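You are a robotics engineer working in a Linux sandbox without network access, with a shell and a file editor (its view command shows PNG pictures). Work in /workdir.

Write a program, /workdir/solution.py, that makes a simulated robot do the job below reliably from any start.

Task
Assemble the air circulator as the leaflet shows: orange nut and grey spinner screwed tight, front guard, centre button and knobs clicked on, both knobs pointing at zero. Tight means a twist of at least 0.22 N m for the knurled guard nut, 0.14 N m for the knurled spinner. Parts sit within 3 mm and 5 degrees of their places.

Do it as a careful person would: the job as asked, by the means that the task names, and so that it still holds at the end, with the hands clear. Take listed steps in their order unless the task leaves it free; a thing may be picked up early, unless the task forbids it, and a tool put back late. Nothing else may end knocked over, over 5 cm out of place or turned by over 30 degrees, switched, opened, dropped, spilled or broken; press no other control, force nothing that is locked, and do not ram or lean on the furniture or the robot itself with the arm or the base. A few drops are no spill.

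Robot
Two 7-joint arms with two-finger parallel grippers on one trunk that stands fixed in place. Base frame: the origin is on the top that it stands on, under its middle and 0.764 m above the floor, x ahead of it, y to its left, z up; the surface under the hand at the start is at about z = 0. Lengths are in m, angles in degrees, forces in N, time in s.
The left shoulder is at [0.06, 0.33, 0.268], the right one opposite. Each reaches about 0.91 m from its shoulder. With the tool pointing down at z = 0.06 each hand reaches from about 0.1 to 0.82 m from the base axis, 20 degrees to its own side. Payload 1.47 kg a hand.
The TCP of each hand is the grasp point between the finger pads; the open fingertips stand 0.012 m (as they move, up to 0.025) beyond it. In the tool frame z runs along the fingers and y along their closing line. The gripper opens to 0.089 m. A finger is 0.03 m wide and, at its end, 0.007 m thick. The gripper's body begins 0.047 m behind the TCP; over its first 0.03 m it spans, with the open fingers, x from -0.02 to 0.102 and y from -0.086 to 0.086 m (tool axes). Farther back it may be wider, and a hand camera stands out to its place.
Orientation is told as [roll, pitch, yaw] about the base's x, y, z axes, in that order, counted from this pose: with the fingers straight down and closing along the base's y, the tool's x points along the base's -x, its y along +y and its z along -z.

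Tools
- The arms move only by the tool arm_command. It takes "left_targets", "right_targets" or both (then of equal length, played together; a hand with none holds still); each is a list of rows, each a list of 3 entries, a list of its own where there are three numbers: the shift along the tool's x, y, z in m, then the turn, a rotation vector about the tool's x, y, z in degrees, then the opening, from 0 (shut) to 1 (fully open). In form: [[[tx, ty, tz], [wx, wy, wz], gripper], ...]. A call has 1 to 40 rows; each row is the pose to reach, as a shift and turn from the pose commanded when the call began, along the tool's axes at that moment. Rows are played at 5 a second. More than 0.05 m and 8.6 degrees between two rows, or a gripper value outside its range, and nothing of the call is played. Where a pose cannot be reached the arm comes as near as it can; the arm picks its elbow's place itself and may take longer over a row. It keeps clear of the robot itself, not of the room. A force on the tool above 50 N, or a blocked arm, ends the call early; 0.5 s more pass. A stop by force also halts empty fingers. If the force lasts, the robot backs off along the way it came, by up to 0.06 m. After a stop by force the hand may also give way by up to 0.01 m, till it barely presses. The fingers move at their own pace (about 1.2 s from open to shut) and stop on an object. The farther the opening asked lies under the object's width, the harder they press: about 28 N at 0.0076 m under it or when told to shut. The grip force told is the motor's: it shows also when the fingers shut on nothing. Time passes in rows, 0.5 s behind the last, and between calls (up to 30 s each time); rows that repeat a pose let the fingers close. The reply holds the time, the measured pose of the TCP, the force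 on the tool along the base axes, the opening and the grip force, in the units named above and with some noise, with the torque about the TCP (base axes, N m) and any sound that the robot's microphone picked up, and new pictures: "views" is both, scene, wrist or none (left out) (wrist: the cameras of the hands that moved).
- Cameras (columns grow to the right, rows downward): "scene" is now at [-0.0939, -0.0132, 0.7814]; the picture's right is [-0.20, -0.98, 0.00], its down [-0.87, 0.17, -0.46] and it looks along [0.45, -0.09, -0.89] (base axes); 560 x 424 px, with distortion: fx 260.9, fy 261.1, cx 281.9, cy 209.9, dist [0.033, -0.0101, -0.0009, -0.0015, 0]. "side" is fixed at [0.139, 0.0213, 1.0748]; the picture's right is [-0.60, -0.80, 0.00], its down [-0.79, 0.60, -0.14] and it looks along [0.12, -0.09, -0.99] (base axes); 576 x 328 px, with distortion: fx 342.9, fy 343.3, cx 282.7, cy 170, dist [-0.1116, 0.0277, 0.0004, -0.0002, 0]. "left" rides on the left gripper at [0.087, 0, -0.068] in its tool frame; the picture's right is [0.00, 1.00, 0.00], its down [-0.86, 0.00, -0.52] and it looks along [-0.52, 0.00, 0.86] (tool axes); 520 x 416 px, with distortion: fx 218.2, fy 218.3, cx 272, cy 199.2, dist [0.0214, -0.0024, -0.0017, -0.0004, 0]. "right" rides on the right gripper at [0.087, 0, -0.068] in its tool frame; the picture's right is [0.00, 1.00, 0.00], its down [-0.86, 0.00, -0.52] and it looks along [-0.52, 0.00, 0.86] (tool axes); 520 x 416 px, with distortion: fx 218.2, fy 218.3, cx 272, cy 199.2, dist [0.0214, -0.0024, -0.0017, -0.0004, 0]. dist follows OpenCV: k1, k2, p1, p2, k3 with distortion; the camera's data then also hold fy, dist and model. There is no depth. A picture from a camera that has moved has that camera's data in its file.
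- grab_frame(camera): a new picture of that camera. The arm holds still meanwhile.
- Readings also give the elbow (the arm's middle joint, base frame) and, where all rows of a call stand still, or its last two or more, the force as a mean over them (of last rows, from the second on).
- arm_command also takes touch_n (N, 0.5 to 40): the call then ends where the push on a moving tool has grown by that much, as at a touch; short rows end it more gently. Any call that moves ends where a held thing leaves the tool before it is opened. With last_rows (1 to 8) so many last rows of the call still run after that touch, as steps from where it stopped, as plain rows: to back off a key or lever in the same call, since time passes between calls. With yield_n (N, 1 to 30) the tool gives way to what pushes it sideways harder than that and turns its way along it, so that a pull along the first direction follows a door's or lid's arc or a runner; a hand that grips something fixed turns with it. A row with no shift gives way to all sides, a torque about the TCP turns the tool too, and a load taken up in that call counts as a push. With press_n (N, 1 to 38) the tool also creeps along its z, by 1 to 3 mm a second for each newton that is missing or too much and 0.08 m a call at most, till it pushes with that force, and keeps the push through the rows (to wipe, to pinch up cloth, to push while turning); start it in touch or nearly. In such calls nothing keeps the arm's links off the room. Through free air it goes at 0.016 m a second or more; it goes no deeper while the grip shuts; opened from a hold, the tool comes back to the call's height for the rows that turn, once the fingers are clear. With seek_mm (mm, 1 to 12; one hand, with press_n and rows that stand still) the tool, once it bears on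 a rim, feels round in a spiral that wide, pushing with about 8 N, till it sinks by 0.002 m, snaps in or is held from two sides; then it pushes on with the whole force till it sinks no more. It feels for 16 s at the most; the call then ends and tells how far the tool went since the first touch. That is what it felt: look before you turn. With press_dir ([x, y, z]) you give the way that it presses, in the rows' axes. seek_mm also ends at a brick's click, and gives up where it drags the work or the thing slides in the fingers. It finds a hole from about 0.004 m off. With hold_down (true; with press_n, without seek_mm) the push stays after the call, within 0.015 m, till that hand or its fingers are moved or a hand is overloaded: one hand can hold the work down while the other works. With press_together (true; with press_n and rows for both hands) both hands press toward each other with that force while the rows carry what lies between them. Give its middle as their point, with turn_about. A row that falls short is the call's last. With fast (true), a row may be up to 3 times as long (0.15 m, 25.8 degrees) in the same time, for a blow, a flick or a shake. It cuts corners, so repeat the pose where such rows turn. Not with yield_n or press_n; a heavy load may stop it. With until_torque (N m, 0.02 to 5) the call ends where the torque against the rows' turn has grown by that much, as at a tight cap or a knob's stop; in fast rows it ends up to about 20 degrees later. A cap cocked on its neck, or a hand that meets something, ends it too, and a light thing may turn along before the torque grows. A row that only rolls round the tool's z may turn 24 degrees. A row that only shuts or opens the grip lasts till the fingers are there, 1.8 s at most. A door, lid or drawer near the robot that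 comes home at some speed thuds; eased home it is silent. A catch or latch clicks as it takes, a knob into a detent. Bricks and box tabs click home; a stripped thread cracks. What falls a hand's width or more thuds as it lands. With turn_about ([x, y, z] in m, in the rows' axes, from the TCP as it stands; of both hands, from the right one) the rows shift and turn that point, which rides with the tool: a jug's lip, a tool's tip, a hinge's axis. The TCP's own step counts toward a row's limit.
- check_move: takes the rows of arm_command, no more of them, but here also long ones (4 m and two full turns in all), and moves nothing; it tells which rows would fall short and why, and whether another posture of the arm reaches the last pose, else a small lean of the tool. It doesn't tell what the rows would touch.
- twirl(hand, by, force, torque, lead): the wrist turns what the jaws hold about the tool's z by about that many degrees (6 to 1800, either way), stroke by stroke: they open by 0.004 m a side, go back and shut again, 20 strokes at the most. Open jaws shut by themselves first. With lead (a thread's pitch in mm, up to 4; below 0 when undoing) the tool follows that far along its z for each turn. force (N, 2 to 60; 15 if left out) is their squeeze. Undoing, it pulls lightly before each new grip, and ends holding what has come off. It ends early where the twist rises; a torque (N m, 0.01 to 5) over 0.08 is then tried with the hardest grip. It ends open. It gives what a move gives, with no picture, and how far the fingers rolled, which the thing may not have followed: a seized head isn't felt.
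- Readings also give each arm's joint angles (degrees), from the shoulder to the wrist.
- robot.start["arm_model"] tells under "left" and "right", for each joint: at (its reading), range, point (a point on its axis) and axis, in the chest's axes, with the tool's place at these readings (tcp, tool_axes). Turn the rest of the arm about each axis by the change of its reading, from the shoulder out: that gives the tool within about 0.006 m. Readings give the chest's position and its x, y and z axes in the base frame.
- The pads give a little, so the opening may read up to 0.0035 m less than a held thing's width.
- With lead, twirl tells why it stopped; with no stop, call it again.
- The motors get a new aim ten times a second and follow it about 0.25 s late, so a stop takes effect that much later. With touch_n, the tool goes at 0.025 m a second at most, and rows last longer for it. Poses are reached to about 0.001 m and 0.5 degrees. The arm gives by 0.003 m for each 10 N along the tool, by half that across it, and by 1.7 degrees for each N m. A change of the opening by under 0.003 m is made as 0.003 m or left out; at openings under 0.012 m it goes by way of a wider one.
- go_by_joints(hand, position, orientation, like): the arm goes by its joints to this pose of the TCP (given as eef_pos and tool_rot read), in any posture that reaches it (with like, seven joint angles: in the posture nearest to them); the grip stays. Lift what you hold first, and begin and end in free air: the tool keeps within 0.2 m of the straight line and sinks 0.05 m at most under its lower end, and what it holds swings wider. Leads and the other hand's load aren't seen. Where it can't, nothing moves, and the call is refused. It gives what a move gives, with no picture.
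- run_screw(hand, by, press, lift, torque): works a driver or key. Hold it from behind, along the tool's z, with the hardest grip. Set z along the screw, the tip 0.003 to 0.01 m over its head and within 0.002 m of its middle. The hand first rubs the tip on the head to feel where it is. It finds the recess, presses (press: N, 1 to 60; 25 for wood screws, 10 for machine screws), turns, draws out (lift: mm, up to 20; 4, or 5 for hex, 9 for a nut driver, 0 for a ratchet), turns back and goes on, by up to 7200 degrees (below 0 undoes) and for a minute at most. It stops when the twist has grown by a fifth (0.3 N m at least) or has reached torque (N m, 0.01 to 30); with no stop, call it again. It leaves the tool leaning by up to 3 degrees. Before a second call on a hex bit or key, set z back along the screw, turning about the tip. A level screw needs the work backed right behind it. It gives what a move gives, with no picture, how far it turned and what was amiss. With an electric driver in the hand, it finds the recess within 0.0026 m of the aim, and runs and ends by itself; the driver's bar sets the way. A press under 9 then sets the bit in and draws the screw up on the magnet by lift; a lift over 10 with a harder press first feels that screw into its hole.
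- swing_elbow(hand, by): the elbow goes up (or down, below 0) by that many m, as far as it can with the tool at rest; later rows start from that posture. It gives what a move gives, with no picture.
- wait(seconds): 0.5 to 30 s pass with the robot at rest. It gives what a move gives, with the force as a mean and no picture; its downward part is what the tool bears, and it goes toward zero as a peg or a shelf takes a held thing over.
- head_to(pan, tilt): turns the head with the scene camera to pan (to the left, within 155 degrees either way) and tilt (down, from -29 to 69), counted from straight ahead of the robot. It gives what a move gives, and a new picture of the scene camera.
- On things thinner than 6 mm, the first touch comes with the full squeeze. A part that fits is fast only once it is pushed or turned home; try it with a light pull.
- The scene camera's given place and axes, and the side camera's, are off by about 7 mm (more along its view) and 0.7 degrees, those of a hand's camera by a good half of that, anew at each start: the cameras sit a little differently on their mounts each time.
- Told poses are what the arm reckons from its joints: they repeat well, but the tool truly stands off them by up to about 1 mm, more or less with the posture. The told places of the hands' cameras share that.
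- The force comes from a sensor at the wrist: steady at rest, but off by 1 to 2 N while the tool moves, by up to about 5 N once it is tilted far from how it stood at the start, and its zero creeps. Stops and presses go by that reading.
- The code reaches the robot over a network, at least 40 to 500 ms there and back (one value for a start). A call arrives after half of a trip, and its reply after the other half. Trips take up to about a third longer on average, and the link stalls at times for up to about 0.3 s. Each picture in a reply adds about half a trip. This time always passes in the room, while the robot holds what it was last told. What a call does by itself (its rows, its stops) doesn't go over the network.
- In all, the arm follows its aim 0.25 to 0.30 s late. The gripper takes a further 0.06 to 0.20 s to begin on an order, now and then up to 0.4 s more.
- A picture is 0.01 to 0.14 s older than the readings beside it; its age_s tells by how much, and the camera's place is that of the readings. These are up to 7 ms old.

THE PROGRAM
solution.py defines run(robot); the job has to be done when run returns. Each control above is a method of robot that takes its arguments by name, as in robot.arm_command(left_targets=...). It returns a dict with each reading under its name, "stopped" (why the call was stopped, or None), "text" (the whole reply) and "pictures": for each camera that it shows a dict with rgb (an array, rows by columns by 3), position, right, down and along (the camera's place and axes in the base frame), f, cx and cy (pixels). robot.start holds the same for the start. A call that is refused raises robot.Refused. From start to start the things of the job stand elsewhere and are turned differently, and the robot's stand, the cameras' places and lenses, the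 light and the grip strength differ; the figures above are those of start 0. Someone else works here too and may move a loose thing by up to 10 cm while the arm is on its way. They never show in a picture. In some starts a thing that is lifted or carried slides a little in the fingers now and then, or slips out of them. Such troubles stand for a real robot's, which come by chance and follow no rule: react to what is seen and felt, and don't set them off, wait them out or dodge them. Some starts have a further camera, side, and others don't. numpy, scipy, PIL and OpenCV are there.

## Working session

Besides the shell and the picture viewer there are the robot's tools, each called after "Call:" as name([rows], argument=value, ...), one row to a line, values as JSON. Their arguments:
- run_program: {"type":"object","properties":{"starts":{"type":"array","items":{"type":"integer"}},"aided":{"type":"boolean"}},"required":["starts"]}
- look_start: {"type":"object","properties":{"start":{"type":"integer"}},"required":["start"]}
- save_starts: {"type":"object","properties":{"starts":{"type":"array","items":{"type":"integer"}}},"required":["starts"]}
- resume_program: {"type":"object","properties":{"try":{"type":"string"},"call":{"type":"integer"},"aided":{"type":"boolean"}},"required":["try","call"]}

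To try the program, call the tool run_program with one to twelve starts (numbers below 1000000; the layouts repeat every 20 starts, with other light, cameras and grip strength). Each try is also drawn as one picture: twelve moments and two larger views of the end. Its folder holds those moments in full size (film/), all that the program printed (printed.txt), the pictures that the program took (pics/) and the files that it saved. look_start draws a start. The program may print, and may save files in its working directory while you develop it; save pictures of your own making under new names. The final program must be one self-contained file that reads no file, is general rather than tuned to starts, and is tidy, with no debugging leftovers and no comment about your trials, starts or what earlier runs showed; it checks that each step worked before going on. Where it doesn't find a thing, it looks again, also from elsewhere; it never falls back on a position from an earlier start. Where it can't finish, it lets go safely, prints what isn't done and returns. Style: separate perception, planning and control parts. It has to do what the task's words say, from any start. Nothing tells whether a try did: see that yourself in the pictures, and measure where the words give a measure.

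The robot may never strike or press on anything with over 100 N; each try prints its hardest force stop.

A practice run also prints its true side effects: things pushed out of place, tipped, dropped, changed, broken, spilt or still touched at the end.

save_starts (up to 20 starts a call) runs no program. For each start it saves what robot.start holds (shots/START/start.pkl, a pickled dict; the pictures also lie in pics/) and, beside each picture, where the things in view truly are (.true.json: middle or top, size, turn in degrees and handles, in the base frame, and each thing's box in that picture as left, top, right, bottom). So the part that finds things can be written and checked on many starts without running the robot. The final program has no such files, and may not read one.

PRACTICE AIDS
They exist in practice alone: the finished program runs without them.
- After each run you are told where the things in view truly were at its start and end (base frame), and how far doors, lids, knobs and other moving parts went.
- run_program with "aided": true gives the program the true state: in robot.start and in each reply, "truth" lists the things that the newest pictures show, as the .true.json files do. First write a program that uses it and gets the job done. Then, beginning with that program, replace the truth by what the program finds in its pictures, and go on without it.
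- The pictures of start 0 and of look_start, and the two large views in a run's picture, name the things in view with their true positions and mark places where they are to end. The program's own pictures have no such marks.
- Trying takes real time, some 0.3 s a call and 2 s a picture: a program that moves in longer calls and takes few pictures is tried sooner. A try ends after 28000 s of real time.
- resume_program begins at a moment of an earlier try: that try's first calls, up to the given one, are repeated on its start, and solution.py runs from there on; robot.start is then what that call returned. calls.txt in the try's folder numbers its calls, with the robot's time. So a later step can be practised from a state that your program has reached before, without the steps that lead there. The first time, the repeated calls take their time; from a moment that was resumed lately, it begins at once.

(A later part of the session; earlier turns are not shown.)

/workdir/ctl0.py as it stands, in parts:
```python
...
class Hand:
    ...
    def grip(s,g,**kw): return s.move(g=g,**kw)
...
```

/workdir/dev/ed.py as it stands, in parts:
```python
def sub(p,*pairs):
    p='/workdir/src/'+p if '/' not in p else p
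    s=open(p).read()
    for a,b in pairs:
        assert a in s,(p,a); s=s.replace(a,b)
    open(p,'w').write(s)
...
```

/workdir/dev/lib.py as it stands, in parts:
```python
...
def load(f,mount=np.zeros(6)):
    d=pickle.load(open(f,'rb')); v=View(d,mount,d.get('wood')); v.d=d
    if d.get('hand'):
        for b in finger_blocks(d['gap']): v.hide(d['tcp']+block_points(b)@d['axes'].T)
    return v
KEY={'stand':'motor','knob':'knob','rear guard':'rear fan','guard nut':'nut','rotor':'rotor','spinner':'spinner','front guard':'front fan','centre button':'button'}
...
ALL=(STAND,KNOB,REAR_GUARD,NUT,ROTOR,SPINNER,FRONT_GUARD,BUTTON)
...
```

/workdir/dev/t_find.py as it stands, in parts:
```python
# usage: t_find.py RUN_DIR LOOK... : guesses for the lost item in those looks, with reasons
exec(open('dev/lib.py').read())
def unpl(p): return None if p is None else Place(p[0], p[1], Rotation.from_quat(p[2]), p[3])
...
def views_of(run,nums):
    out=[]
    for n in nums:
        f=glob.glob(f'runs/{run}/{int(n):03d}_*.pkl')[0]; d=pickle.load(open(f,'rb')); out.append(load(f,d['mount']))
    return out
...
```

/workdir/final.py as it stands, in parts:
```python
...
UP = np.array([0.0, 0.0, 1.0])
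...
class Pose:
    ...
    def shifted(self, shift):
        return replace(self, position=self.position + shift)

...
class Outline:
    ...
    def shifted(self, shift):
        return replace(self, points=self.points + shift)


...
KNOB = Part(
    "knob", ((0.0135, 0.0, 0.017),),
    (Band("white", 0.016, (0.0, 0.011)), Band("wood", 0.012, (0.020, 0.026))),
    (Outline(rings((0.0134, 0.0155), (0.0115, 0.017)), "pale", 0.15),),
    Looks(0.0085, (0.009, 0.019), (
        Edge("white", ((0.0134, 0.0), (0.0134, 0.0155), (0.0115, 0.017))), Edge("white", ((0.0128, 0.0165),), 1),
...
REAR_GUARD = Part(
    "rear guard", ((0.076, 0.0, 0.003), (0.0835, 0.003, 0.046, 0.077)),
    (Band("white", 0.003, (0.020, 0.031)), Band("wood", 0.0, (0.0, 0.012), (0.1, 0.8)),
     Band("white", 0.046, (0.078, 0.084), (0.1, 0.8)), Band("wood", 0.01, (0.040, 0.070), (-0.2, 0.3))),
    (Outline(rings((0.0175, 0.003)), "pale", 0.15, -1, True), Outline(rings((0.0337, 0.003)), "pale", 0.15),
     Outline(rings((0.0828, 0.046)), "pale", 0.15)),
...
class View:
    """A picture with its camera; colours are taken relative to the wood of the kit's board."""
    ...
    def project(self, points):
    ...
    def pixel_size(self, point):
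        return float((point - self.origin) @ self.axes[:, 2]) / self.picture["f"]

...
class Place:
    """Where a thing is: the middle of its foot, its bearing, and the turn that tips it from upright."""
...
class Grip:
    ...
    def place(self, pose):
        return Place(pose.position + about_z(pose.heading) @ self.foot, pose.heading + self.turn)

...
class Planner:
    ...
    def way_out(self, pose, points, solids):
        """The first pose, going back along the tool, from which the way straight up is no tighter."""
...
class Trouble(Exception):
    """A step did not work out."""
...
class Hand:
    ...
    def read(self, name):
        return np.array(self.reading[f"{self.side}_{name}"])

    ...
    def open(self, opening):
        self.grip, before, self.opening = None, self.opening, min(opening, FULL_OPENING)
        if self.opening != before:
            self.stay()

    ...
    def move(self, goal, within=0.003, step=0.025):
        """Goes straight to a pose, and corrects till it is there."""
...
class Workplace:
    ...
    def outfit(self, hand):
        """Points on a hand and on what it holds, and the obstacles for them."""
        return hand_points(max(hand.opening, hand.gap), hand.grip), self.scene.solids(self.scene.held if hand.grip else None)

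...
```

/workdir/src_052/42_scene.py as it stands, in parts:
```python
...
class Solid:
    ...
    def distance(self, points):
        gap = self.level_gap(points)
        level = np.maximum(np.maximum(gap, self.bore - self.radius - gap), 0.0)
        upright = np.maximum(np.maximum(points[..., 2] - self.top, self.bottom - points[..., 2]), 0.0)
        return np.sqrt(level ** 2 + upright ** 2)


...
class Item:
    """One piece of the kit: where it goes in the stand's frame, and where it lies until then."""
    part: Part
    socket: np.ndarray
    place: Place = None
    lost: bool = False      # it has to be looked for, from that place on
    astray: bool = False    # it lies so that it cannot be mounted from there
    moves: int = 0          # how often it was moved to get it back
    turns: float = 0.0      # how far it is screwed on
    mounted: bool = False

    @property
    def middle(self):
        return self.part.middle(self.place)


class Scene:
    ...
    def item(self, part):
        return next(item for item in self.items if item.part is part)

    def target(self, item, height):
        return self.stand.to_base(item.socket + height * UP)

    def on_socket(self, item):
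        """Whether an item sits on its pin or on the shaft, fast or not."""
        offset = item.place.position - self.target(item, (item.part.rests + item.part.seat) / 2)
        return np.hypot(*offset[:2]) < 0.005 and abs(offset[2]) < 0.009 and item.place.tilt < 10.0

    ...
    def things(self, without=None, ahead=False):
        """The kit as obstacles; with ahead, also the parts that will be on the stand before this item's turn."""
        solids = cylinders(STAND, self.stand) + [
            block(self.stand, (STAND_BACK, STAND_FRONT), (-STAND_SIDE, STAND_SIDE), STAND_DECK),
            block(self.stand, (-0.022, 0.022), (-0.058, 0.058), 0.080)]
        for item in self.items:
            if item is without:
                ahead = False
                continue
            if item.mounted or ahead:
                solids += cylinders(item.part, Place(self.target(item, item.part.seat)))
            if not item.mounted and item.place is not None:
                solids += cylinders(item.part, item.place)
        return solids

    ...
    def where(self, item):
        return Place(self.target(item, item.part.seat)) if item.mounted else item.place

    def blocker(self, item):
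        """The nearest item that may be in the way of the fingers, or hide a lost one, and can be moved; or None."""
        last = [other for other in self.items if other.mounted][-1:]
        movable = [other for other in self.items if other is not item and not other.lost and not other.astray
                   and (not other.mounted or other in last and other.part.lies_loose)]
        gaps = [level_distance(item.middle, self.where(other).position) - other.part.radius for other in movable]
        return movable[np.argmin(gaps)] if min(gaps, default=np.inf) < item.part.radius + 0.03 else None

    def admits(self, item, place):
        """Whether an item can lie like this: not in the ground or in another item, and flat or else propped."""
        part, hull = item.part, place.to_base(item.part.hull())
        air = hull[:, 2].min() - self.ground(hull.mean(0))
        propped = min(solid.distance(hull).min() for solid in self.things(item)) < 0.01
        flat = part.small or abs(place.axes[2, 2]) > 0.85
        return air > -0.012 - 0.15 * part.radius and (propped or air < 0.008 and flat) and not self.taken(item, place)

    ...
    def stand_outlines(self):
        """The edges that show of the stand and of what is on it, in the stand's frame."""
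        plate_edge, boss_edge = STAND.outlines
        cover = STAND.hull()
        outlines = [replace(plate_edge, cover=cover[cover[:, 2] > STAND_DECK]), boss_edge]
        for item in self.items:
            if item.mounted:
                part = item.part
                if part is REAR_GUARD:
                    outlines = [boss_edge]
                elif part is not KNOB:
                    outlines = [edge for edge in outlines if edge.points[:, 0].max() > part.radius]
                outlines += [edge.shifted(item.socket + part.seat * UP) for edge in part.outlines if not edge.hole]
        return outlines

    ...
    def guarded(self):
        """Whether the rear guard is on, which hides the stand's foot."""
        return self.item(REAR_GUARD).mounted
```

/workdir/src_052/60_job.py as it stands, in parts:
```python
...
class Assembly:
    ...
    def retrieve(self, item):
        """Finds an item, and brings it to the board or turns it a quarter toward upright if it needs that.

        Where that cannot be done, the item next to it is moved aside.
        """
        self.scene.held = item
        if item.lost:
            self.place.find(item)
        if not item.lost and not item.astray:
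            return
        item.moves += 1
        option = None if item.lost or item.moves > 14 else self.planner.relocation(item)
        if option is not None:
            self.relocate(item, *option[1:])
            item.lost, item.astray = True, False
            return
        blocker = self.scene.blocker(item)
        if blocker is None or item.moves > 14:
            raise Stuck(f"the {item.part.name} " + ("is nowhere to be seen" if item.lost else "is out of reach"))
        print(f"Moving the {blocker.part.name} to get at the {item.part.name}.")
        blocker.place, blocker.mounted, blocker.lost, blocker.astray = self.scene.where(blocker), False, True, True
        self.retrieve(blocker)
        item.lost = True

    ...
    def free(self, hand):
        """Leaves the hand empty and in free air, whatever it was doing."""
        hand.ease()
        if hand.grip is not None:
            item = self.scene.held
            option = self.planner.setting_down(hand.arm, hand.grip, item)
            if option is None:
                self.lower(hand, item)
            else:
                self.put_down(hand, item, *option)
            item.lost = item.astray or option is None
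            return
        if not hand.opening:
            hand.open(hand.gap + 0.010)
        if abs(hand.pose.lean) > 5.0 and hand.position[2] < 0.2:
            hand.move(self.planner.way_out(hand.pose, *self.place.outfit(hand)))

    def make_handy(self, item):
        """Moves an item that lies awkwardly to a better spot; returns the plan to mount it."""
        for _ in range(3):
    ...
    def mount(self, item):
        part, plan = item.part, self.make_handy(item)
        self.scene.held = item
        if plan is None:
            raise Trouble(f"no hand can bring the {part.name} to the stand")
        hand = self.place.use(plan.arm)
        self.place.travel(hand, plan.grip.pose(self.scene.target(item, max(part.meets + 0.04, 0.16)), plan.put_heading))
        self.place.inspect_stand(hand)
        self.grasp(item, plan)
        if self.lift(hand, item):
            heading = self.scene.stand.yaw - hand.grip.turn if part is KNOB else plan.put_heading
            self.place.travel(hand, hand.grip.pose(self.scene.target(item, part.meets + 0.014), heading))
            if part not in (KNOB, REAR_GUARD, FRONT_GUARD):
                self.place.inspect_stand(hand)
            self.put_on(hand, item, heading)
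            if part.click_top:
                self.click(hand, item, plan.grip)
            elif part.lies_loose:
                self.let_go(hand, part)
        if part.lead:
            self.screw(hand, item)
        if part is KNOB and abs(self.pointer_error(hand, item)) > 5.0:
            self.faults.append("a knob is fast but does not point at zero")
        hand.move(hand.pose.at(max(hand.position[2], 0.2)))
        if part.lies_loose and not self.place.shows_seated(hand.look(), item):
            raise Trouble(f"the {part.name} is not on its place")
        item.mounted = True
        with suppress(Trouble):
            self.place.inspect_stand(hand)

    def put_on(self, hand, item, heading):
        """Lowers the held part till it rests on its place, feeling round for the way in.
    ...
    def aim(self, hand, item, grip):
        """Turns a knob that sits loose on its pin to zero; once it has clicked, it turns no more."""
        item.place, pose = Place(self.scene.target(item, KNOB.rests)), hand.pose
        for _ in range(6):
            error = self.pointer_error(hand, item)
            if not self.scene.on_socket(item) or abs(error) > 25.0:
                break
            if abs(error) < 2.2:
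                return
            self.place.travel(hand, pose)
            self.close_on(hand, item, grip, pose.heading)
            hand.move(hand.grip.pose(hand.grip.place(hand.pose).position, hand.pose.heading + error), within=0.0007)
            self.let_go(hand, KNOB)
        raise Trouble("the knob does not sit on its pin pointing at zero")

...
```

View /workdir/v/a.png

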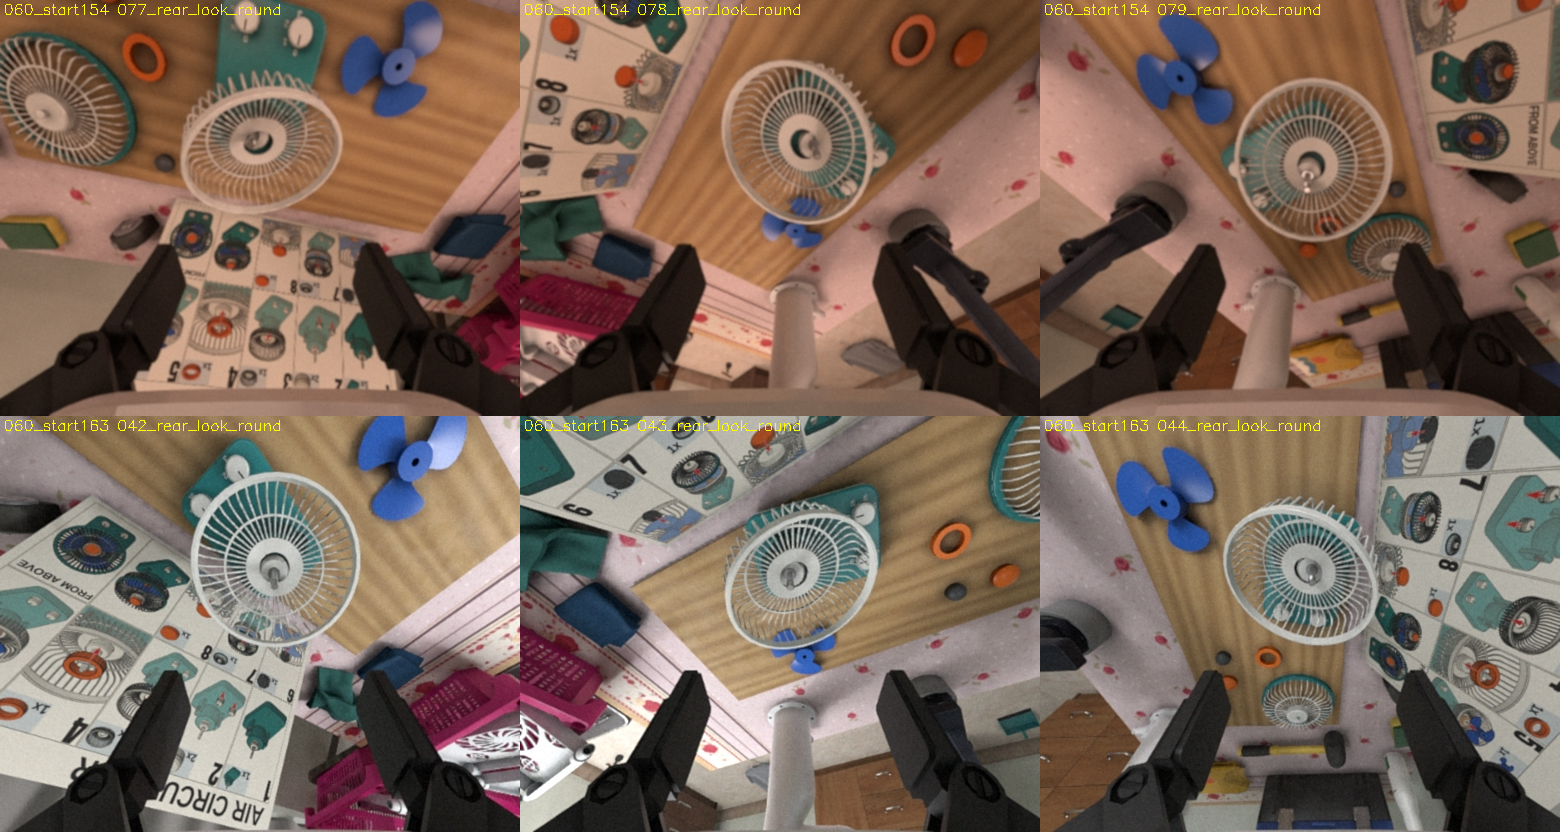

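```bash
cd /workdir; cat dev/ed.py; cat > /tmp/e.py <<'EOF'
exec(open('dev/ed.py').read())
sub('src/42_scene.py',
("""        propped = min(solid.distance(hull).min() for solid in self.things(item)) < 0.01
""","""        propped = min(solid.distance(np.vstack([hull, place.position])).min() for solid in self.things(item)) < 0.01
"""),
("""        for item in self.items:
            if item.mounted:
                part = item.part
""","""        for item in self.items:
            if self.on_stand(item):
                part = item.part
"""),
("""                outlines += [edge.shifted(item.socket + part.seat * UP) for edge in part.outlines if not edge.hole]
""","""                foot = item.socket + (part.seat if item.mounted else part.rests) * UP
                outlines += [edge.shifted(foot) for edge in part.outlines if not edge.hole]
"""),
("""        return self.item(REAR_GUARD).mounted
""","""        return self.on_stand(self.item(REAR_GUARD))
"""),
("""    @property
    def deck(self):
""","""    def on_stand(self, item):
        return item.mounted or item.place is not None and not item.lost and self.on_socket(item)

    @property
    def deck(self):
"""))
sub('src/60_job.py',
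("""        blocker.place, blocker.mounted, blocker.lost, blocker.astray = self.scene.where(blocker), False, True, True
""","""        blocker.place, blocker.lost = self.scene.where(blocker), not blocker.mounted
        blocker.mounted, blocker.astray = False, True
"""),
("""        hand.move(self.planner.way_out(hand.pose, *self.place.outfit(hand)))
        return True
""","""        hand.move(self.planner.way_out(hand.pose, *self.place.outfit(hand)))
        item.place = hand.grip.place(hand.pose)
        return True
"""),
("""        if plan is None:
            raise Trouble(f"no hand""","""        if plan is None:
            item.astray = True
            raise Trouble(f"no hand"""),
("""            self.put_on(hand, item, heading)
""","""            self.put_on(hand, item, heading)
            item.place = Place(self.scene.target(item, part.rests))
"""),
("""        item.place, pose = Place(self.scene.target(item, KNOB.rests)), hand.pose
""","""        pose = hand.pose
"""))
EOF
python /tmp/e.py; grep -nE "nut|>>>" runs/060_start153/log.txt | awk '/INJECT guard nut/{p=1} p' | grep -E "FOUND|>>>|twirl|put_on|PLAN|RELOC|look" | cut -c1-210 | head -60
```

```text
def sub(p,*pairs):
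    p='/workdir/src/'+p if '/' not in p else p
    s=open(p).read()
    for a,b in pairs:
        assert a in s,(p,a); s=s.replace(a,b)
    open(p,'w').write(s)
def cut(p,start,end,new):
    p='/workdir/src/'+p if '/' not in p else p
    s=open(p).read(); a=s.index(start); b=s.index(end,a+1) if end else len(s); open(p,'w').write(s[:a]+new+s[b:])
432:>>> Mishap: the guard nut was dropped on purpose.
469:        FOUND lost False astray False guard nut [ 0.3804 -0.3021  0.015 ] tilt 0 toward 0 q0.85 err [ 0.4  0.9 -0. ] true tilt 180
471:        RELOC guard nut (np.float64(0.4), 'right lean -13.0 swing 0.0 tilt 0.0 open 0.072 pick 80 put 40 cost 3.7', array([ 0.252, -0.49 ,  0.009]))
494:        PLAN guard nut right lean 0.0 swing 0.0 tilt 0.0 open 0.072 pick 330 put 20 cost 0.4
511:>>> Mishap: the guard nut has moved.
513:        RELOC guard nut (np.float64(0.4), 'right lean 19.0 swing 0.0 tilt 0.0 open 0.072 pick 30 put 350 cost 2.5', array([ 0.252, -0.49 ,  0.009]))
532:        PLAN guard nut right lean 0.0 swing 0.0 tilt 0.0 open 0.072 pick 330 put 20 cost 0.4
589:>>> Mishap: the guard nut does not get tight.
644:        FOUND lost False astray False guard nut [ 0.4005 -0.1963  0.115 ] tilt 0 toward 0 q0.00 err [0.5 0.7 7. ] true tilt 180
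646:        PLAN guard nut right lean 0.0 swing 0.0 tilt 0.0 open 0.072 pick 350 put 50 cost 0.6
689:>>> Mishap: the guard nut does not get tight.
726:        FOUND lost False astray False guard nut [ 0.4017 -0.1969  0.115 ] tilt 0 toward 0 q0.00 err [0.7 1.1 7. ] true tilt 180
728:        PLAN guard nut right lean 0.0 swing 0.0 tilt 0.0 open 0.072 pick 350 put 50 cost 0.6
770:>>> Mishap: the guard nut does not get tight.
805:        FOUND lost False astray False guard nut [ 0.402  -0.1961  0.115 ] tilt 0 toward 0 q0.00 err [1.  0.9 7. ] true tilt 180
807:        PLAN guard nut right lean 0.0 swing 0.0 tilt 0.0 open 0.072 pick 50 put 50 cost 0.6
850:>>> Mishap: the right hand cannot get to where it is needed.
886:        FOUND lost False astray False guard nut [ 0.4016 -0.198   0.115 ] tilt 0 toward 0 q0.00 err [0.6 1.  7. ] true tilt 180
888:        PLAN guard nut right lean 0.0 swing 0.0 tilt 0.0 open 0.072 pick 50 put 50 cost 0.7
931:>>> Mishap: the guard nut does not get tight.
968:        FOUND lost False astray False guard nut [ 0.4036 -0.1987  0.115 ] tilt 0 toward 0 q0.00 err [0.6 1.3 7. ] true tilt 180
970:        PLAN guard nut right lean 0.0 swing 0.0 tilt 0.0 open 0.072 pick 350 put 50 cost 0.6
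1012:>>> Mishap: the guard nut does not get tight.
1049:        FOUND lost False astray False guard nut [ 0.403  -0.1992  0.115 ] tilt 0 toward 0 q0.00 err [1.  0.8 7. ] true tilt 180
1051:        PLAN guard nut right lean 0.0 swing 0.0 tilt 0.0 open 0.072 pick 50 put 50 cost 0.6
1182:>>> Mishap: the guard nut does not get tight.
1189:>>> Not done: the guard nut is not mounted; the rotor is not mounted; the spinner is not mounted; the front guard is not mounted; the centre button is not mounted.
```

```bash
cd /workdir; sed -n '548,592p' runs/060_start153/log.txt | cut -c1-200; grep -E "true tilt 180" runs/0[45]*/log.txt runs/060*/log.txt | grep "FOUND.*guard nut" | cut -d: -f1 | uniq -c
```

```text
        locate [ 0.2519 -0.4892  0.009 ] yaw -79.4 q0.61 err [-0.1  0.8 -0. ] 55.6 tilt 180
 618.8 r guard:grasp.close_on.feel arm_co8  [ 0.2525 -0.4898  0.0338] h-30.4 l-0.0 F[-0.2 -0.8  0.3] Mz-0.03 g0.0718 q3 -1
 620.9 r guard:mount.grasp.close_on arm_co1  [ 0.2523 -0.4897  0.0335] h-30.4 l-0.1 F[-0.2 -0.7  0.3] Mz-0.02 g0.0503 q3 -1
       look 088_guard_grasp.pkl held est-true [-0.2028  0.595  -0.0019] tilt 180 yaw 55.6
 622.1 r guard:mount.lift arm_co1  [ 0.2518 -0.4895  0.0455] h-30.4 l-0.1 F[-0.3 -0.3  0.3] Mz-0.02 g0.0503 q3 -1
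 623.3 r guard:mount.travel.travel arm_co2  [ 0.2522 -0.489   0.1083] h-30.4 l-0.1 F[ 0.3 -0.3 -0.1] Mz-0.02 g0.0503 q3 -1
 625.3 r guard:mount.travel.travel go_by_  [ 0.3174 -0.4422  0.1085] h-17.2 l-0.1 F[ 0.1 -0.5 -0.4] Mz-0.02 g0.0503 q3 0
 626.6 r guard:mount.travel.travel go_by_  [ 0.3695 -0.3688  0.1084] h-3.4 l0.2 F[ 0.2 -0.7 -0.1] Mz-0.02 g0.0503 q3 0
 628.5 r guard:mount.travel.travel arm_co2  [ 0.3699 -0.3691  0.1529] h-3.5 l-0.2 F[ 0.  -0.3 -0.2] Mz-0.02 g0.0503 q3 -0
 629.5 r guard:mount.travel.travel go_by_  [ 0.3803 -0.3473  0.1529] h-0.1 l-0.2 F[ 0.2 -0.4 -0.4] Mz-0.03 g0.0503 q3 2
 630.6 r guard:mount.travel.travel arm_co2  [ 0.3792 -0.3473  0.2132] h-0.1 l-0.1 F[-0.2 -0.4 -0.6] Mz-0.02 g0.0503 q3 0
 632.5 r guard:mount.travel.travel go_by_  [ 0.399  -0.2758  0.2138] h9.9 l-0.1 F[ 0.4 -0.8 -0.2] Mz-0.03 g0.0503 q3 0
 633.7 r guard:mount.travel.travel go_by_  [ 0.4021 -0.1971  0.2131] h20.3 l0.1 F[-0.2 -0.8 -0.3] Mz-0.02 g0.0503 q3 1
 635.4 r guard:mount.travel.travel arm_co1  [ 0.4021 -0.1971  0.1936] h19.6 l-0.1 F[ 0.1 -0.9  0.4] Mz-0.02 g0.0503 q3 1
       look 089_guard_inspect_stand.pkl held est-true [-0.4492 -0.2956  0.0981] tilt 180 yaw 55.6
        stand [ 0.4013 -0.1973  0.009 ] yaw -3.1 q0.80 err [1.4 0.7 0. ] -0.1 tilt 0
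 636.7 r guard:mount.put_on.put_on arm_co1  [ 0.4002 -0.1917  0.1891] h20.1 l-0.4 F[-0.2  0.  -0.5] Mz-0.01 g0.0503 q3 2
 642.9 r guard:put_on.put_on.feel arm_co32  [ 0.4007 -0.1916  0.1391] h20.1 l-0.1 F[ 0.5 -0.7  0.8] Mz-0.02 g0.0503 q3 2 stopped in row 27 (right hand): the force on the tool changed by as much as was
 643.8 r guard:mount.put_on.put_on arm_co1  [ 0.3995 -0.1921  0.1488] h20.1 l0.1 F[-0.4 -0.4 -0.2] Mz-0.01 g0.0503 q3 2
 644.7 r guard:mount.put_on.put_on arm_co1  [ 0.4022 -0.1968  0.1432] h20.1 l0.1 F[ 0.4 -0.3  0.1] Mz-0.02 g0.0503 q3 1
 646.4 r guard:put_on.put_on.feel arm_co9  [ 0.4019 -0.1972  0.1382] h19.6 l-0.5 F[-0.2 -0.7  0.4] Mz-0.01 g0.0503 q3 1 stopped in row 5 (right hand): the force on the tool changed by as much as was a
 648.7 r guard:put_on.put_on.press arm_co8 7.0 [ 0.4001 -0.198   0.1265] h19.6 l-0.2 F[-0.5 -0.4  2.7] Mz-0.04 g0.0503 q3 1
 651.1 r guard:put_on.put_on.press arm_co8 7.0 [ 0.4004 -0.1976  0.1266] h19.9 l-0.3 F[ 1.7 -1.1  5.6] Mz-0.04 g0.0503 q3 1
 653.4 r guard:screw.ease.press arm_co8 1.0 [ 0.3997 -0.1979  0.1268] h20.0 l-0.0 F[0.7 0.2 0.8] Mz-0.01 g0.0503 q3 2
 654.7 r guard:mount.screw arm_co1  [ 0.4003 -0.1981  0.1263] h20.0 l-0.0 F[ 0.5 -0.1  0.4] Mz-0.02 g0.0636 q3 2
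 655.6 r guard:mount.screw arm_co1  [ 0.4005 -0.1979  0.1287] h20.0 l-0.1 F[ 0.5 -0.5  0. ] Mz-0.01 g0.0636 q3 2
 685.7 r guard:mount.screw twirl  [ 0.4003 -0.1981  0.1286] h20.0 l-0.2 F[ 0.4 -0.7 -0.3] Mz-0.02 g0.0744 q3 5 fingers rolled: 360.0 strokes: 4
 716.3 r guard:mount.screw twirl  [ 0.4005 -0.1984  0.1285] h19.8 l-0.3 F[ 0.7 -0.6  0.2] Mz-0.02 g0.0744 q3 7 fingers rolled: 360.0 strokes: 4
 748.1 r guard:mount.screw twirl  [ 0.4007 -0.1972  0.1284] h19.8 l-0.5 F[ 0.4 -0.8  0.1] Mz-0.01 g0.0744 q3 8 fingers rolled: 360.0 strokes: 4
 779.3 r guard:mount.screw twirl  [ 0.4001 -0.1979  0.1288] h19.2 l-0.9 F[ 0.3 -0.8 -0.4] Mz-0.02 g0.0744 q3 9 fingers rolled: 360.0 strokes: 4
 780.2 r guard:mount.screw arm_co1  [ 0.4001 -0.198   0.1287] h19.3 l-0.1 F[ 0.6 -0.6  0.2] Mz-0.02 g0.0744 q3 8
 811.1 r guard:mount.screw twirl  [ 0.4004 -0.1982  0.1284] h19.6 l-0.1 F[ 0.4 -0.2  0. ] Mz-0.01 g0.0744 q3 8 fingers rolled: 360.0 strokes: 4
 841.7 r guard:mount.screw twirl  [ 0.4001 -0.1983  0.1283] h18.9 l-0.0 F[ 0.5 -0.8  0. ] Mz-0.02 g0.0744 q3 9 fingers rolled: 360.0 strokes: 4
 872.7 r guard:mount.screw twirl  [ 0.4006 -0.1981  0.128 ] h18.7 l-0.1 F[ 0.5 -0.9  0.2] Mz-0.02 g0.0744 q3 9 fingers rolled: 360.0 strokes: 4
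 903.5 r guard:mount.screw twirl  [ 0.4004 -0.198   0.1279] h18.8 l-0.1 F[ 0.3 -0.7  0. ] Mz-0.04 g0.0744 q3 9 fingers rolled: 360.0 strokes: 4
 934.2 r guard:mount.screw twirl  [ 0.4003 -0.1981  0.1278] h18.7 l-0.4 F[ 0.2 -0.4  0.3] Mz-0.03 g0.0744 q3 9 fingers rolled: 360.0 strokes: 4
 935.1 r guard:mount.screw arm_co1  [ 0.4006 -0.1977  0.129 ] h18.6 l0.1 F[ 0.8 -1.1  0. ] Mz-0.02 g0.0744 q3 9
 965.6 r guard:mount.screw twirl  [ 0.4004 -0.1971  0.1289] h18.4 l0.3 F[ 0.3 -0.9 -0.2] Mz-0.04 g0.0744 q3 10 fingers rolled: 360.0 strokes: 4
 996.4 r guard:mount.screw twirl  [ 0.4003 -0.1976  0.1289] h18.3 l0.4 F[ 0.3 -1.2  0. ] Mz-0.02 g0.0744 q3 10 fingers rolled: 360.0 strokes: 4
1028.3 r guard:mount.screw twirl  [ 0.4003 -0.1975  0.1298] h18.3 l0.5 F[ 0.2 -0.5 -0.4] Mz-0.02 g0.0744 q3 10 fingers rolled: 360.0 strokes: 4
1029.7 r guard:mount.screw arm_co3  [ 0.3996 -0.1974  0.1701] h18.3 l0.5 F[ 0.2 -1.  -0.1] Mz-0.02 g0.0744 q3 10
>>> Mishap: the guard nut does not get tight.
        STATE 451
1030.6 r guard:look_round.travel.travel arm_co1  [ 0.3993 -0.1974  0.2002] h18.3 l0.5 F[ 0.2 -0.9 -0.1] Mz-0.02 g0.0744 q3 9
1032.3 r guard:look_round.travel.travel go_by_  [ 0.3863 -0.3242  0.2004] h-39.4 l0.5 F[ 0.6 -0.9 -0.5] Mz-0.02 g0.0744 q3 0
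      7 runs/060_start153/log.txt
      1 runs/060_start158/log.txt
```

```bash
cd /workdir; cat dev/v4.py; grep -E "guard nut|nut " runs/060_start158/log.txt | grep -E "FOUND|>>>|RELOC" | cut -c1-170; ls runs/060_start153 | grep guard | head -50 | tr '\n' ' '
```

```text
exec(open('dev/cases.py').read())
cs=[c for c in distinct(cases(sys.argv[1])) if c['ok'] and sys.argv[2] in c['part'].name]; cs.sort(key=lambda c:c['tilt']); ims=[]
if len(sys.argv)>3: cs=[cs[int(k)] for k in np.linspace(0,len(cs)-1,int(sys.argv[3]))]
for c in cs:
    for k,f in enumerate(c['close']):
        im=crop(ld(f),c['centre'],c['part'].radius*1.6,170)
        if k==0: cv2.putText(im,f"{c['name']} t{c['tilt']}",(2,12),0,0.42,(0,255,255),1)
        ims.append(im)
print(len(cs)); tile(ims,9,'v/a.png')
>>> Mishap: the guard nut was dropped on purpose.
        FOUND lost False astray True guard nut [0.3817 0.1034 0.1082] tilt 5 toward -80 q0.87 err [-2.3 -0.6  0.2] true tilt 180
        RELOC guard nut None
>>> Moving the rear guard to get at the guard nut.
>>> Not done: the rear guard is not mounted; the guard nut is not mounted; the rotor is not mounted; the spinner is not mounted; the front guard is not mounted; the centr
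054_guard_locate.pkl 055_guard_locate.pkl 056_guard_grasp.pkl 066_guard_inspect_stand.pkl 067_guard_locate.pkl 068_guard_locate.pkl 069_guard_grasp.pkl 070_guard_look_round.pkl 071_guard_look_round.pkl 072_guard_look_round.pkl 073_guard_look_round.pkl 074_guard_look_round.pkl 075_guard_look_round.pkl 076_guard_locate.pkl 077_guard_locate.pkl 078_guard_grasp.pkl 079_guard_inspect_stand.pkl 080_guard_locate.pkl 081_guard_locate.pkl 082_guard_locate.pkl 083_guard_locate.pkl 084_guard_grasp.pkl 085_guard_inspect_stand.pkl 086_guard_locate.pkl 087_guard_locate.pkl 088_guard_grasp.pkl 089_guard_inspect_stand.pkl 090_guard_look_round.pkl 091_guard_look_round.pkl 092_guard_look_round.pkl 093_guard_look_round.pkl 094_guard_look_round.pkl 095_guard_look_round.pkl 096_guard_look_round.pkl 097_guard_look_round.pkl 098_guard_look_round.pkl 099_guard_inspect_stand.pkl 100_guard_grasp.pkl 101_guard_inspect_stand.pkl 102_guard_look_round.pkl 103_guard_look_round.pkl 104_guard_look_round.pkl 105_guard_look_round.pkl 106_guard_look_round.pkl 107_guard_look_round.pkl 108_guard_inspect_stand.pkl 109_guard_grasp.pkl 110_guard_inspect_stand.pkl 111_guard_look_round.pkl 112_guard_look_round.pkl 
```

```bash
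cd /workdir; cat > dev/v5.py <<'EOF'
# usage: v5.py PART SIZE RUN:LOOK... : crops round the true place of a part
exec(open('dev/lib.py').read())
part=[p for p in ALL if sys.argv[1] in p.name][0]; ims=[]; size=int(sys.argv[2])
for a in sys.argv[3:]:
    run,n=a.split(':'); f=glob.glob(f'runs/{run}/{int(n):03d}_*.pkl')[0]; d=pickle.load(open(f,'rb')); v=View(d,d['mount'],d['wood'])
    T=[t for t in d['truth'] if KEY[part.name] in t['name']]
    if not T: continue
    t=min(T,key=lambda t:np.linalg.norm(np.array(t['centre'])-d['tcp'])); c=np.array(t['centre']); u=v.project(c); h=part.radius*1.5/v.pixel_size(c); s=size/(2*h)
    im=cv2.warpAffine(np.ascontiguousarray(d['rgb'][:,:,::-1]),np.array([[s,0,size/2-s*u[0]],[0,s,size/2-s*u[1]]]),(size,size),flags=cv2.INTER_CUBIC)
    cv2.putText(im,f"{run[-3:]}:{n} t{t['tilt']}",(2,12),0,0.45,(0,255,255),1); ims.append(im)
tile(ims,1500//size,'v/a.png')
EOF
R=060_start153; python dev/v5.py nut 300 $R:54 $R:55 $R:67 $R:68 $R:69 $R:73 $R:76 $R:77 $R:86 $R:87 $R:89 $R:93 $R:94 $R:95 $R:99
```

```text
(no output)
```

View /workdir/v/a.png

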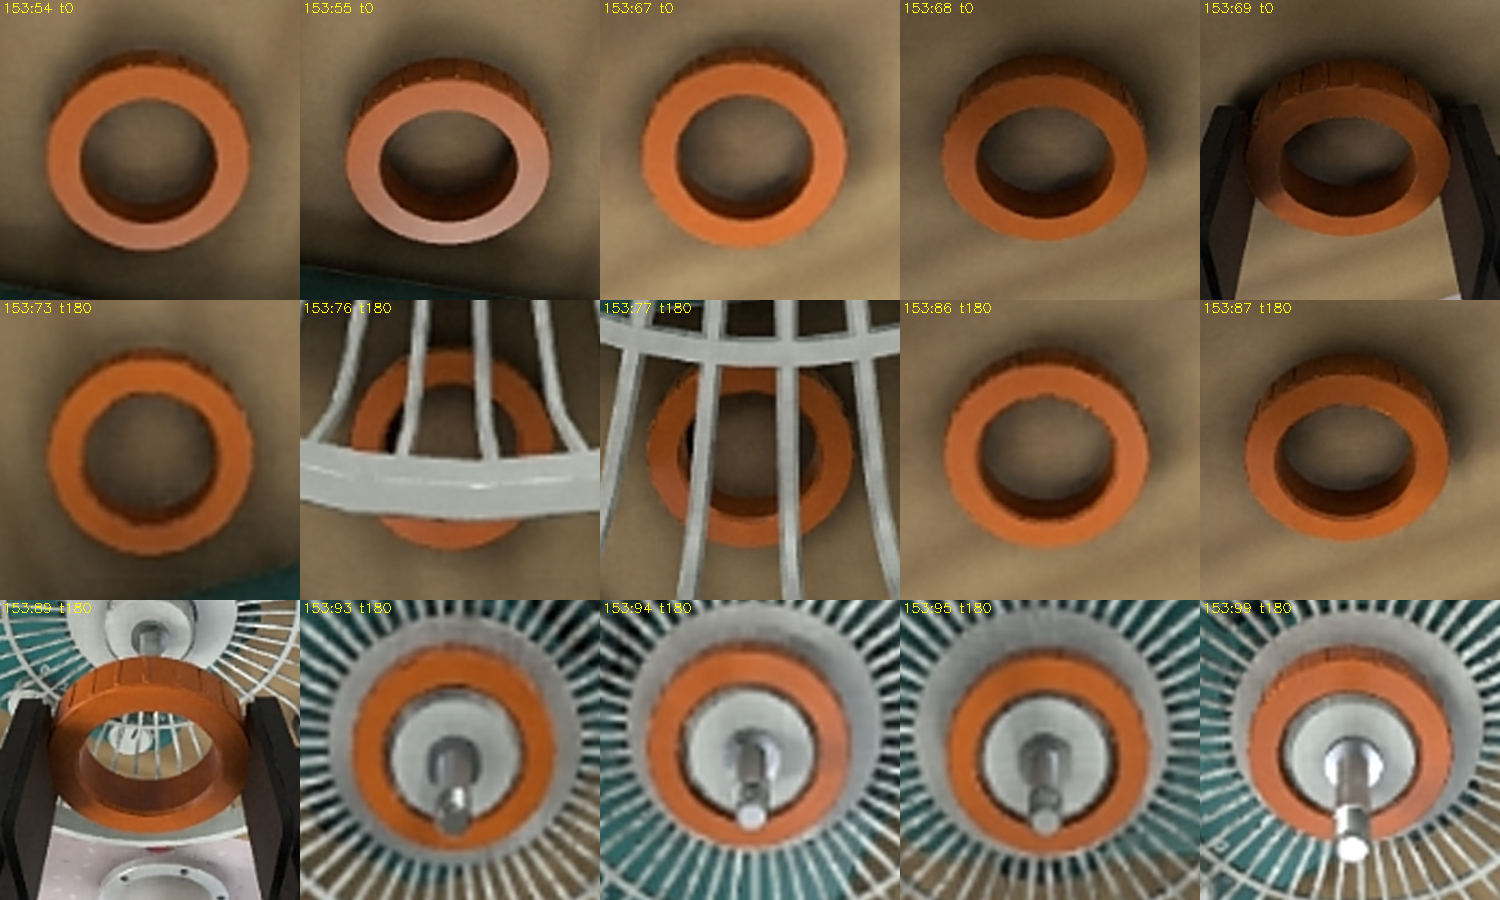

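```bash
cd /workdir; grep -nE "FOUND|>>>|RELOC|INJECT|STATE" runs/060_start152/log.txt | awk '/INJECT rotor/{p=1} p' | cut -c1-170 | head -20; ls runs/060_start152 | grep rotor | head -30 | tr '\n' ' '; echo; for f in runs/0[3-6]*/log.txt; do grep -E "FOUND.*(rotor|front guard|rear guard)" $f | sed -E 's/.*(rotor|front guard|rear guard).*true tilt ([0-9]+).*/\1 \2/' | uniq | sed "s|^|$(basename $(dirname $f)) |"; done | awk '$NF>30' | tr '\n' ';'; echo; for p in rotor "front guard" "rear guard" "guard nut" spinner knob "centre button"; do echo "$p: $(cat runs/0[3-6]*/log.txt | grep -c "INJECT $p") injected, $(cat runs/0[2-6]*/printed.txt | grep -c "$p slipped") natural"; done
```

```text
844:        INJECT rotor
847:>>> Mishap: the rotor was dropped on purpose.
849:        STATE 650
875:        FOUND lost False astray False rotor [0.3185 0.2706 0.022 ] tilt 0 toward 0 q0.91 err [ 1.5 -2.4 -0. ] true tilt 180
876:        STATE 669
996:>>> Mishap: the rotor does not go onto its place.
1005:        STATE 791
1128:>>> Mishap: the rotor does not go onto its place.
1137:        STATE 916
1269:>>> Mishap: the rotor does not go onto its place.
1279:        STATE 1051
1411:>>> Mishap: the rotor does not go onto its place.
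1420:        STATE 1185
1540:>>> Mishap: the rotor does not go onto its place.
1549:        STATE 1307
1666:>>> Mishap: the rotor does not go onto its place.
1680:>>> Not done: the rotor is not mounted; the spinner is not mounted; the front guard is not mounted; the centre button is not mounted.
028_rotor_look_round.pkl 029_rotor_look_round.pkl 030_rotor_look_round.pkl 031_rotor_look_round.pkl 032_rotor_look_round.pkl 033_rotor_look_round.pkl 034_rotor_grasp.pkl 055_rotor_look_round.pkl 056_rotor_look_round.pkl 057_rotor_look_round.pkl 058_rotor_look_round.pkl 059_rotor_look_round.pkl 060_rotor_look_round.pkl 115_rotor_inspect_stand.pkl 116_rotor_locate.pkl 117_rotor_locate.pkl 118_rotor_grasp.pkl 119_rotor_look_round.pkl 120_rotor_look_round.pkl 121_rotor_look_round.pkl 122_rotor_look_round.pkl 123_rotor_look_round.pkl 124_rotor_look_round.pkl 125_rotor_inspect_stand.pkl 126_rotor_locate.pkl 127_rotor_locate.pkl 128_rotor_grasp.pkl 129_rotor_inspect_stand.pkl 130_rotor_inspect_stand.pkl 131_rotor_locate.pkl 
051_start142 rotor 180;051_start148 rotor 180;060_start152 rotor 180;060_start156 rotor 40;060_start162 rotor 41;
rotor: 6 injected, 4 natural
front guard: 1 injected, 16 natural
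rear guard: 6 injected, 5 natural
guard nut: 12 injected, 2 natural
spinner: 9 injected, 6 natural
knob: 14 injected, 4 natural
centre button: 5 injected, 2 natural
```

```bash
cd /workdir; R=060_start152; python dev/v5.py rotor 300 $R:28 $R:31 $R:32 $R:116 $R:117 $R:119 $R:122 $R:123 $R:124 $R:126 $R:127 $R:128 $R:129 $R:130 $R:131; sed -n '876,925p' runs/$R/log.txt | grep -E "rotor" | cut -c1-170 | tail -22; for f in runs/0[2-6]*/printed.txt; do n=$(grep -c "front guard slipped" $f); [ $n -gt 0 ] && echo -n "$(basename $(dirname $f)):$n "; done
```

```text
1216.8 l rotor:put_on.put_on.feel arm_co27  [0.3132 0.0773 0.1995] h-49.8 l0.7 F[-0.3 -0.2  0.1] Mz0.01 g0.04 q3 -0 stopped in row 8 (left hand): the force on the tool ch
1217.7 l rotor:mount.put_on.put_on arm_co1  [0.3126 0.0779 0.2093] h-49.8 l0.7 F[ 0.  -0.5 -0.8] Mz0.0 g0.04 q3 -0
1218.5 l rotor:mount.put_on.put_on arm_co1  [0.3078 0.074  0.2044] h-50.3 l-0.1 F[-0.2 -0.3 -0.7] Mz0.01 g0.04 q3 0
1220.0 l rotor:put_on.put_on.feel arm_co24  [0.3084 0.0738 0.1999] h-49.7 l-0.1 F[ 0.  -0.4  0. ] Mz0.02 g0.04 q3 0 stopped in row 4 (left hand): the force on the tool ch
1222.2 l rotor:put_on.put_on.press arm_co8 7.0 [0.309  0.0734 0.1999] h-49.7 l-0.0 F[ 0.1 -0.4  6.4] Mz0.02 g0.04 q3 0
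1224.5 l rotor:put_on.ease.press arm_co8 1.0 [0.3081 0.0745 0.1998] h-49.7 l0.3 F[ 0.1 -0.4  0. ] Mz0.01 g0.04 q3 0
1225.3 l rotor:mount.put_on.put_on arm_co1  [0.3078 0.0746 0.2091] h-49.7 l0.3 F[ 0.1 -0.6 -0.6] Mz0.02 g0.04 q3 0
1226.2 l rotor:mount.put_on.put_on arm_co1  [0.3095 0.0729 0.2045] h-50.2 l-0.1 F[ 0.1 -0.5 -0.6] Mz0.01 g0.04 q3 0
1227.9 l rotor:put_on.put_on.feel arm_co24  [0.3101 0.0729 0.1991] h-49.7 l0.3 F[ 0.1 -0.6 -0.6] Mz0.01 g0.04 q3 1 stopped in row 5 (left hand): the force on the tool cha
1230.1 l rotor:put_on.put_on.press arm_co8 7.0 [0.3104 0.0719 0.185 ] h-49.8 l0.3 F[-2.1 -0.5  5.9] Mz0.03 g0.04 q3 1
1232.4 l rotor:put_on.put_on.press arm_co8 7.0 [0.3103 0.0719 0.1846] h-49.7 l0.2 F[-0.2 -0.1  7.2] Mz0.02 g0.04 q3 1
1234.7 l rotor:put_on.put_on.press arm_co8 7.0 [0.3103 0.0717 0.1839] h-49.7 l0.1 F[ 0.6 -0.7  5.2] Mz0.03 g0.04 q3 1
1236.9 l rotor:put_on.put_on.press arm_co8 7.0 [0.3103 0.0716 0.1835] h-49.7 l0.2 F[ 0.7 -1.2  5.1] Mz0.03 g0.04 q3 1
1239.2 l rotor:put_on.put_on.press arm_co8 7.0 [0.3105 0.0718 0.183 ] h-49.7 l0.2 F[ 0.6 -1.1  5.1] Mz0.03 g0.04 q3 1
1241.4 l rotor:put_on.ease.press arm_co8 1.0 [0.3106 0.0717 0.1829] h-49.7 l0.4 F[-0.3 -1.6  0.2] Mz0.02 g0.04 q3 1
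1242.5 l rotor:mount.put_on.put_on arm_co2  [0.3104 0.0725 0.2099] h-49.7 l-0.0 F[ 0.  -0.5 -0.7] Mz0.01 g0.04 q3 1
1243.3 l rotor:mount.put_on.put_on arm_co1  [0.3067 0.0759 0.2048] h-50.3 l0.4 F[ 0.  -0.4 -0.6] Mz0.02 g0.04 q3 1
1244.9 l rotor:put_on.put_on.feel arm_co24  [0.3076 0.0752 0.1999] h-49.8 l-0.2 F[ 0.3 -0.3 -0.1] Mz0.01 g0.04 q3 1 stopped in row 5 (left hand): the force on the tool ch
1247.2 l rotor:put_on.put_on.press arm_co8 7.0 [0.3079 0.0752 0.1999] h-49.9 l-0.7 F[-0.1 -1.7  5.6] Mz0.01 g0.04 q3 1
1249.4 l rotor:put_on.ease.press arm_co8 1.0 [0.3068 0.0765 0.1996] h-49.8 l-0.2 F[ 0.1 -0.4  0. ] Mz0.01 g0.04 q3 1
1250.3 l rotor:mount.put_on.put_on arm_co1  [0.3064 0.0766 0.2098] h-49.9 l-0.0 F[ 0.7 -0.9 -1.1] Mz0.01 g0.04 q3 1
1251.1 l rotor:mount.put_on.put_on arm_co1  [0.31   0.0744 0.2057] h-49.8 l-0.0 F[ 0.1 -0.5 -0.5] Mz0.01 g0.04 q3 1
034_start22:2 049_start102:1 049_start104:2 049_start109:1 049_start116:2 049_start120:2 049_start125:4 051_start142:1 051_start147:1 
```

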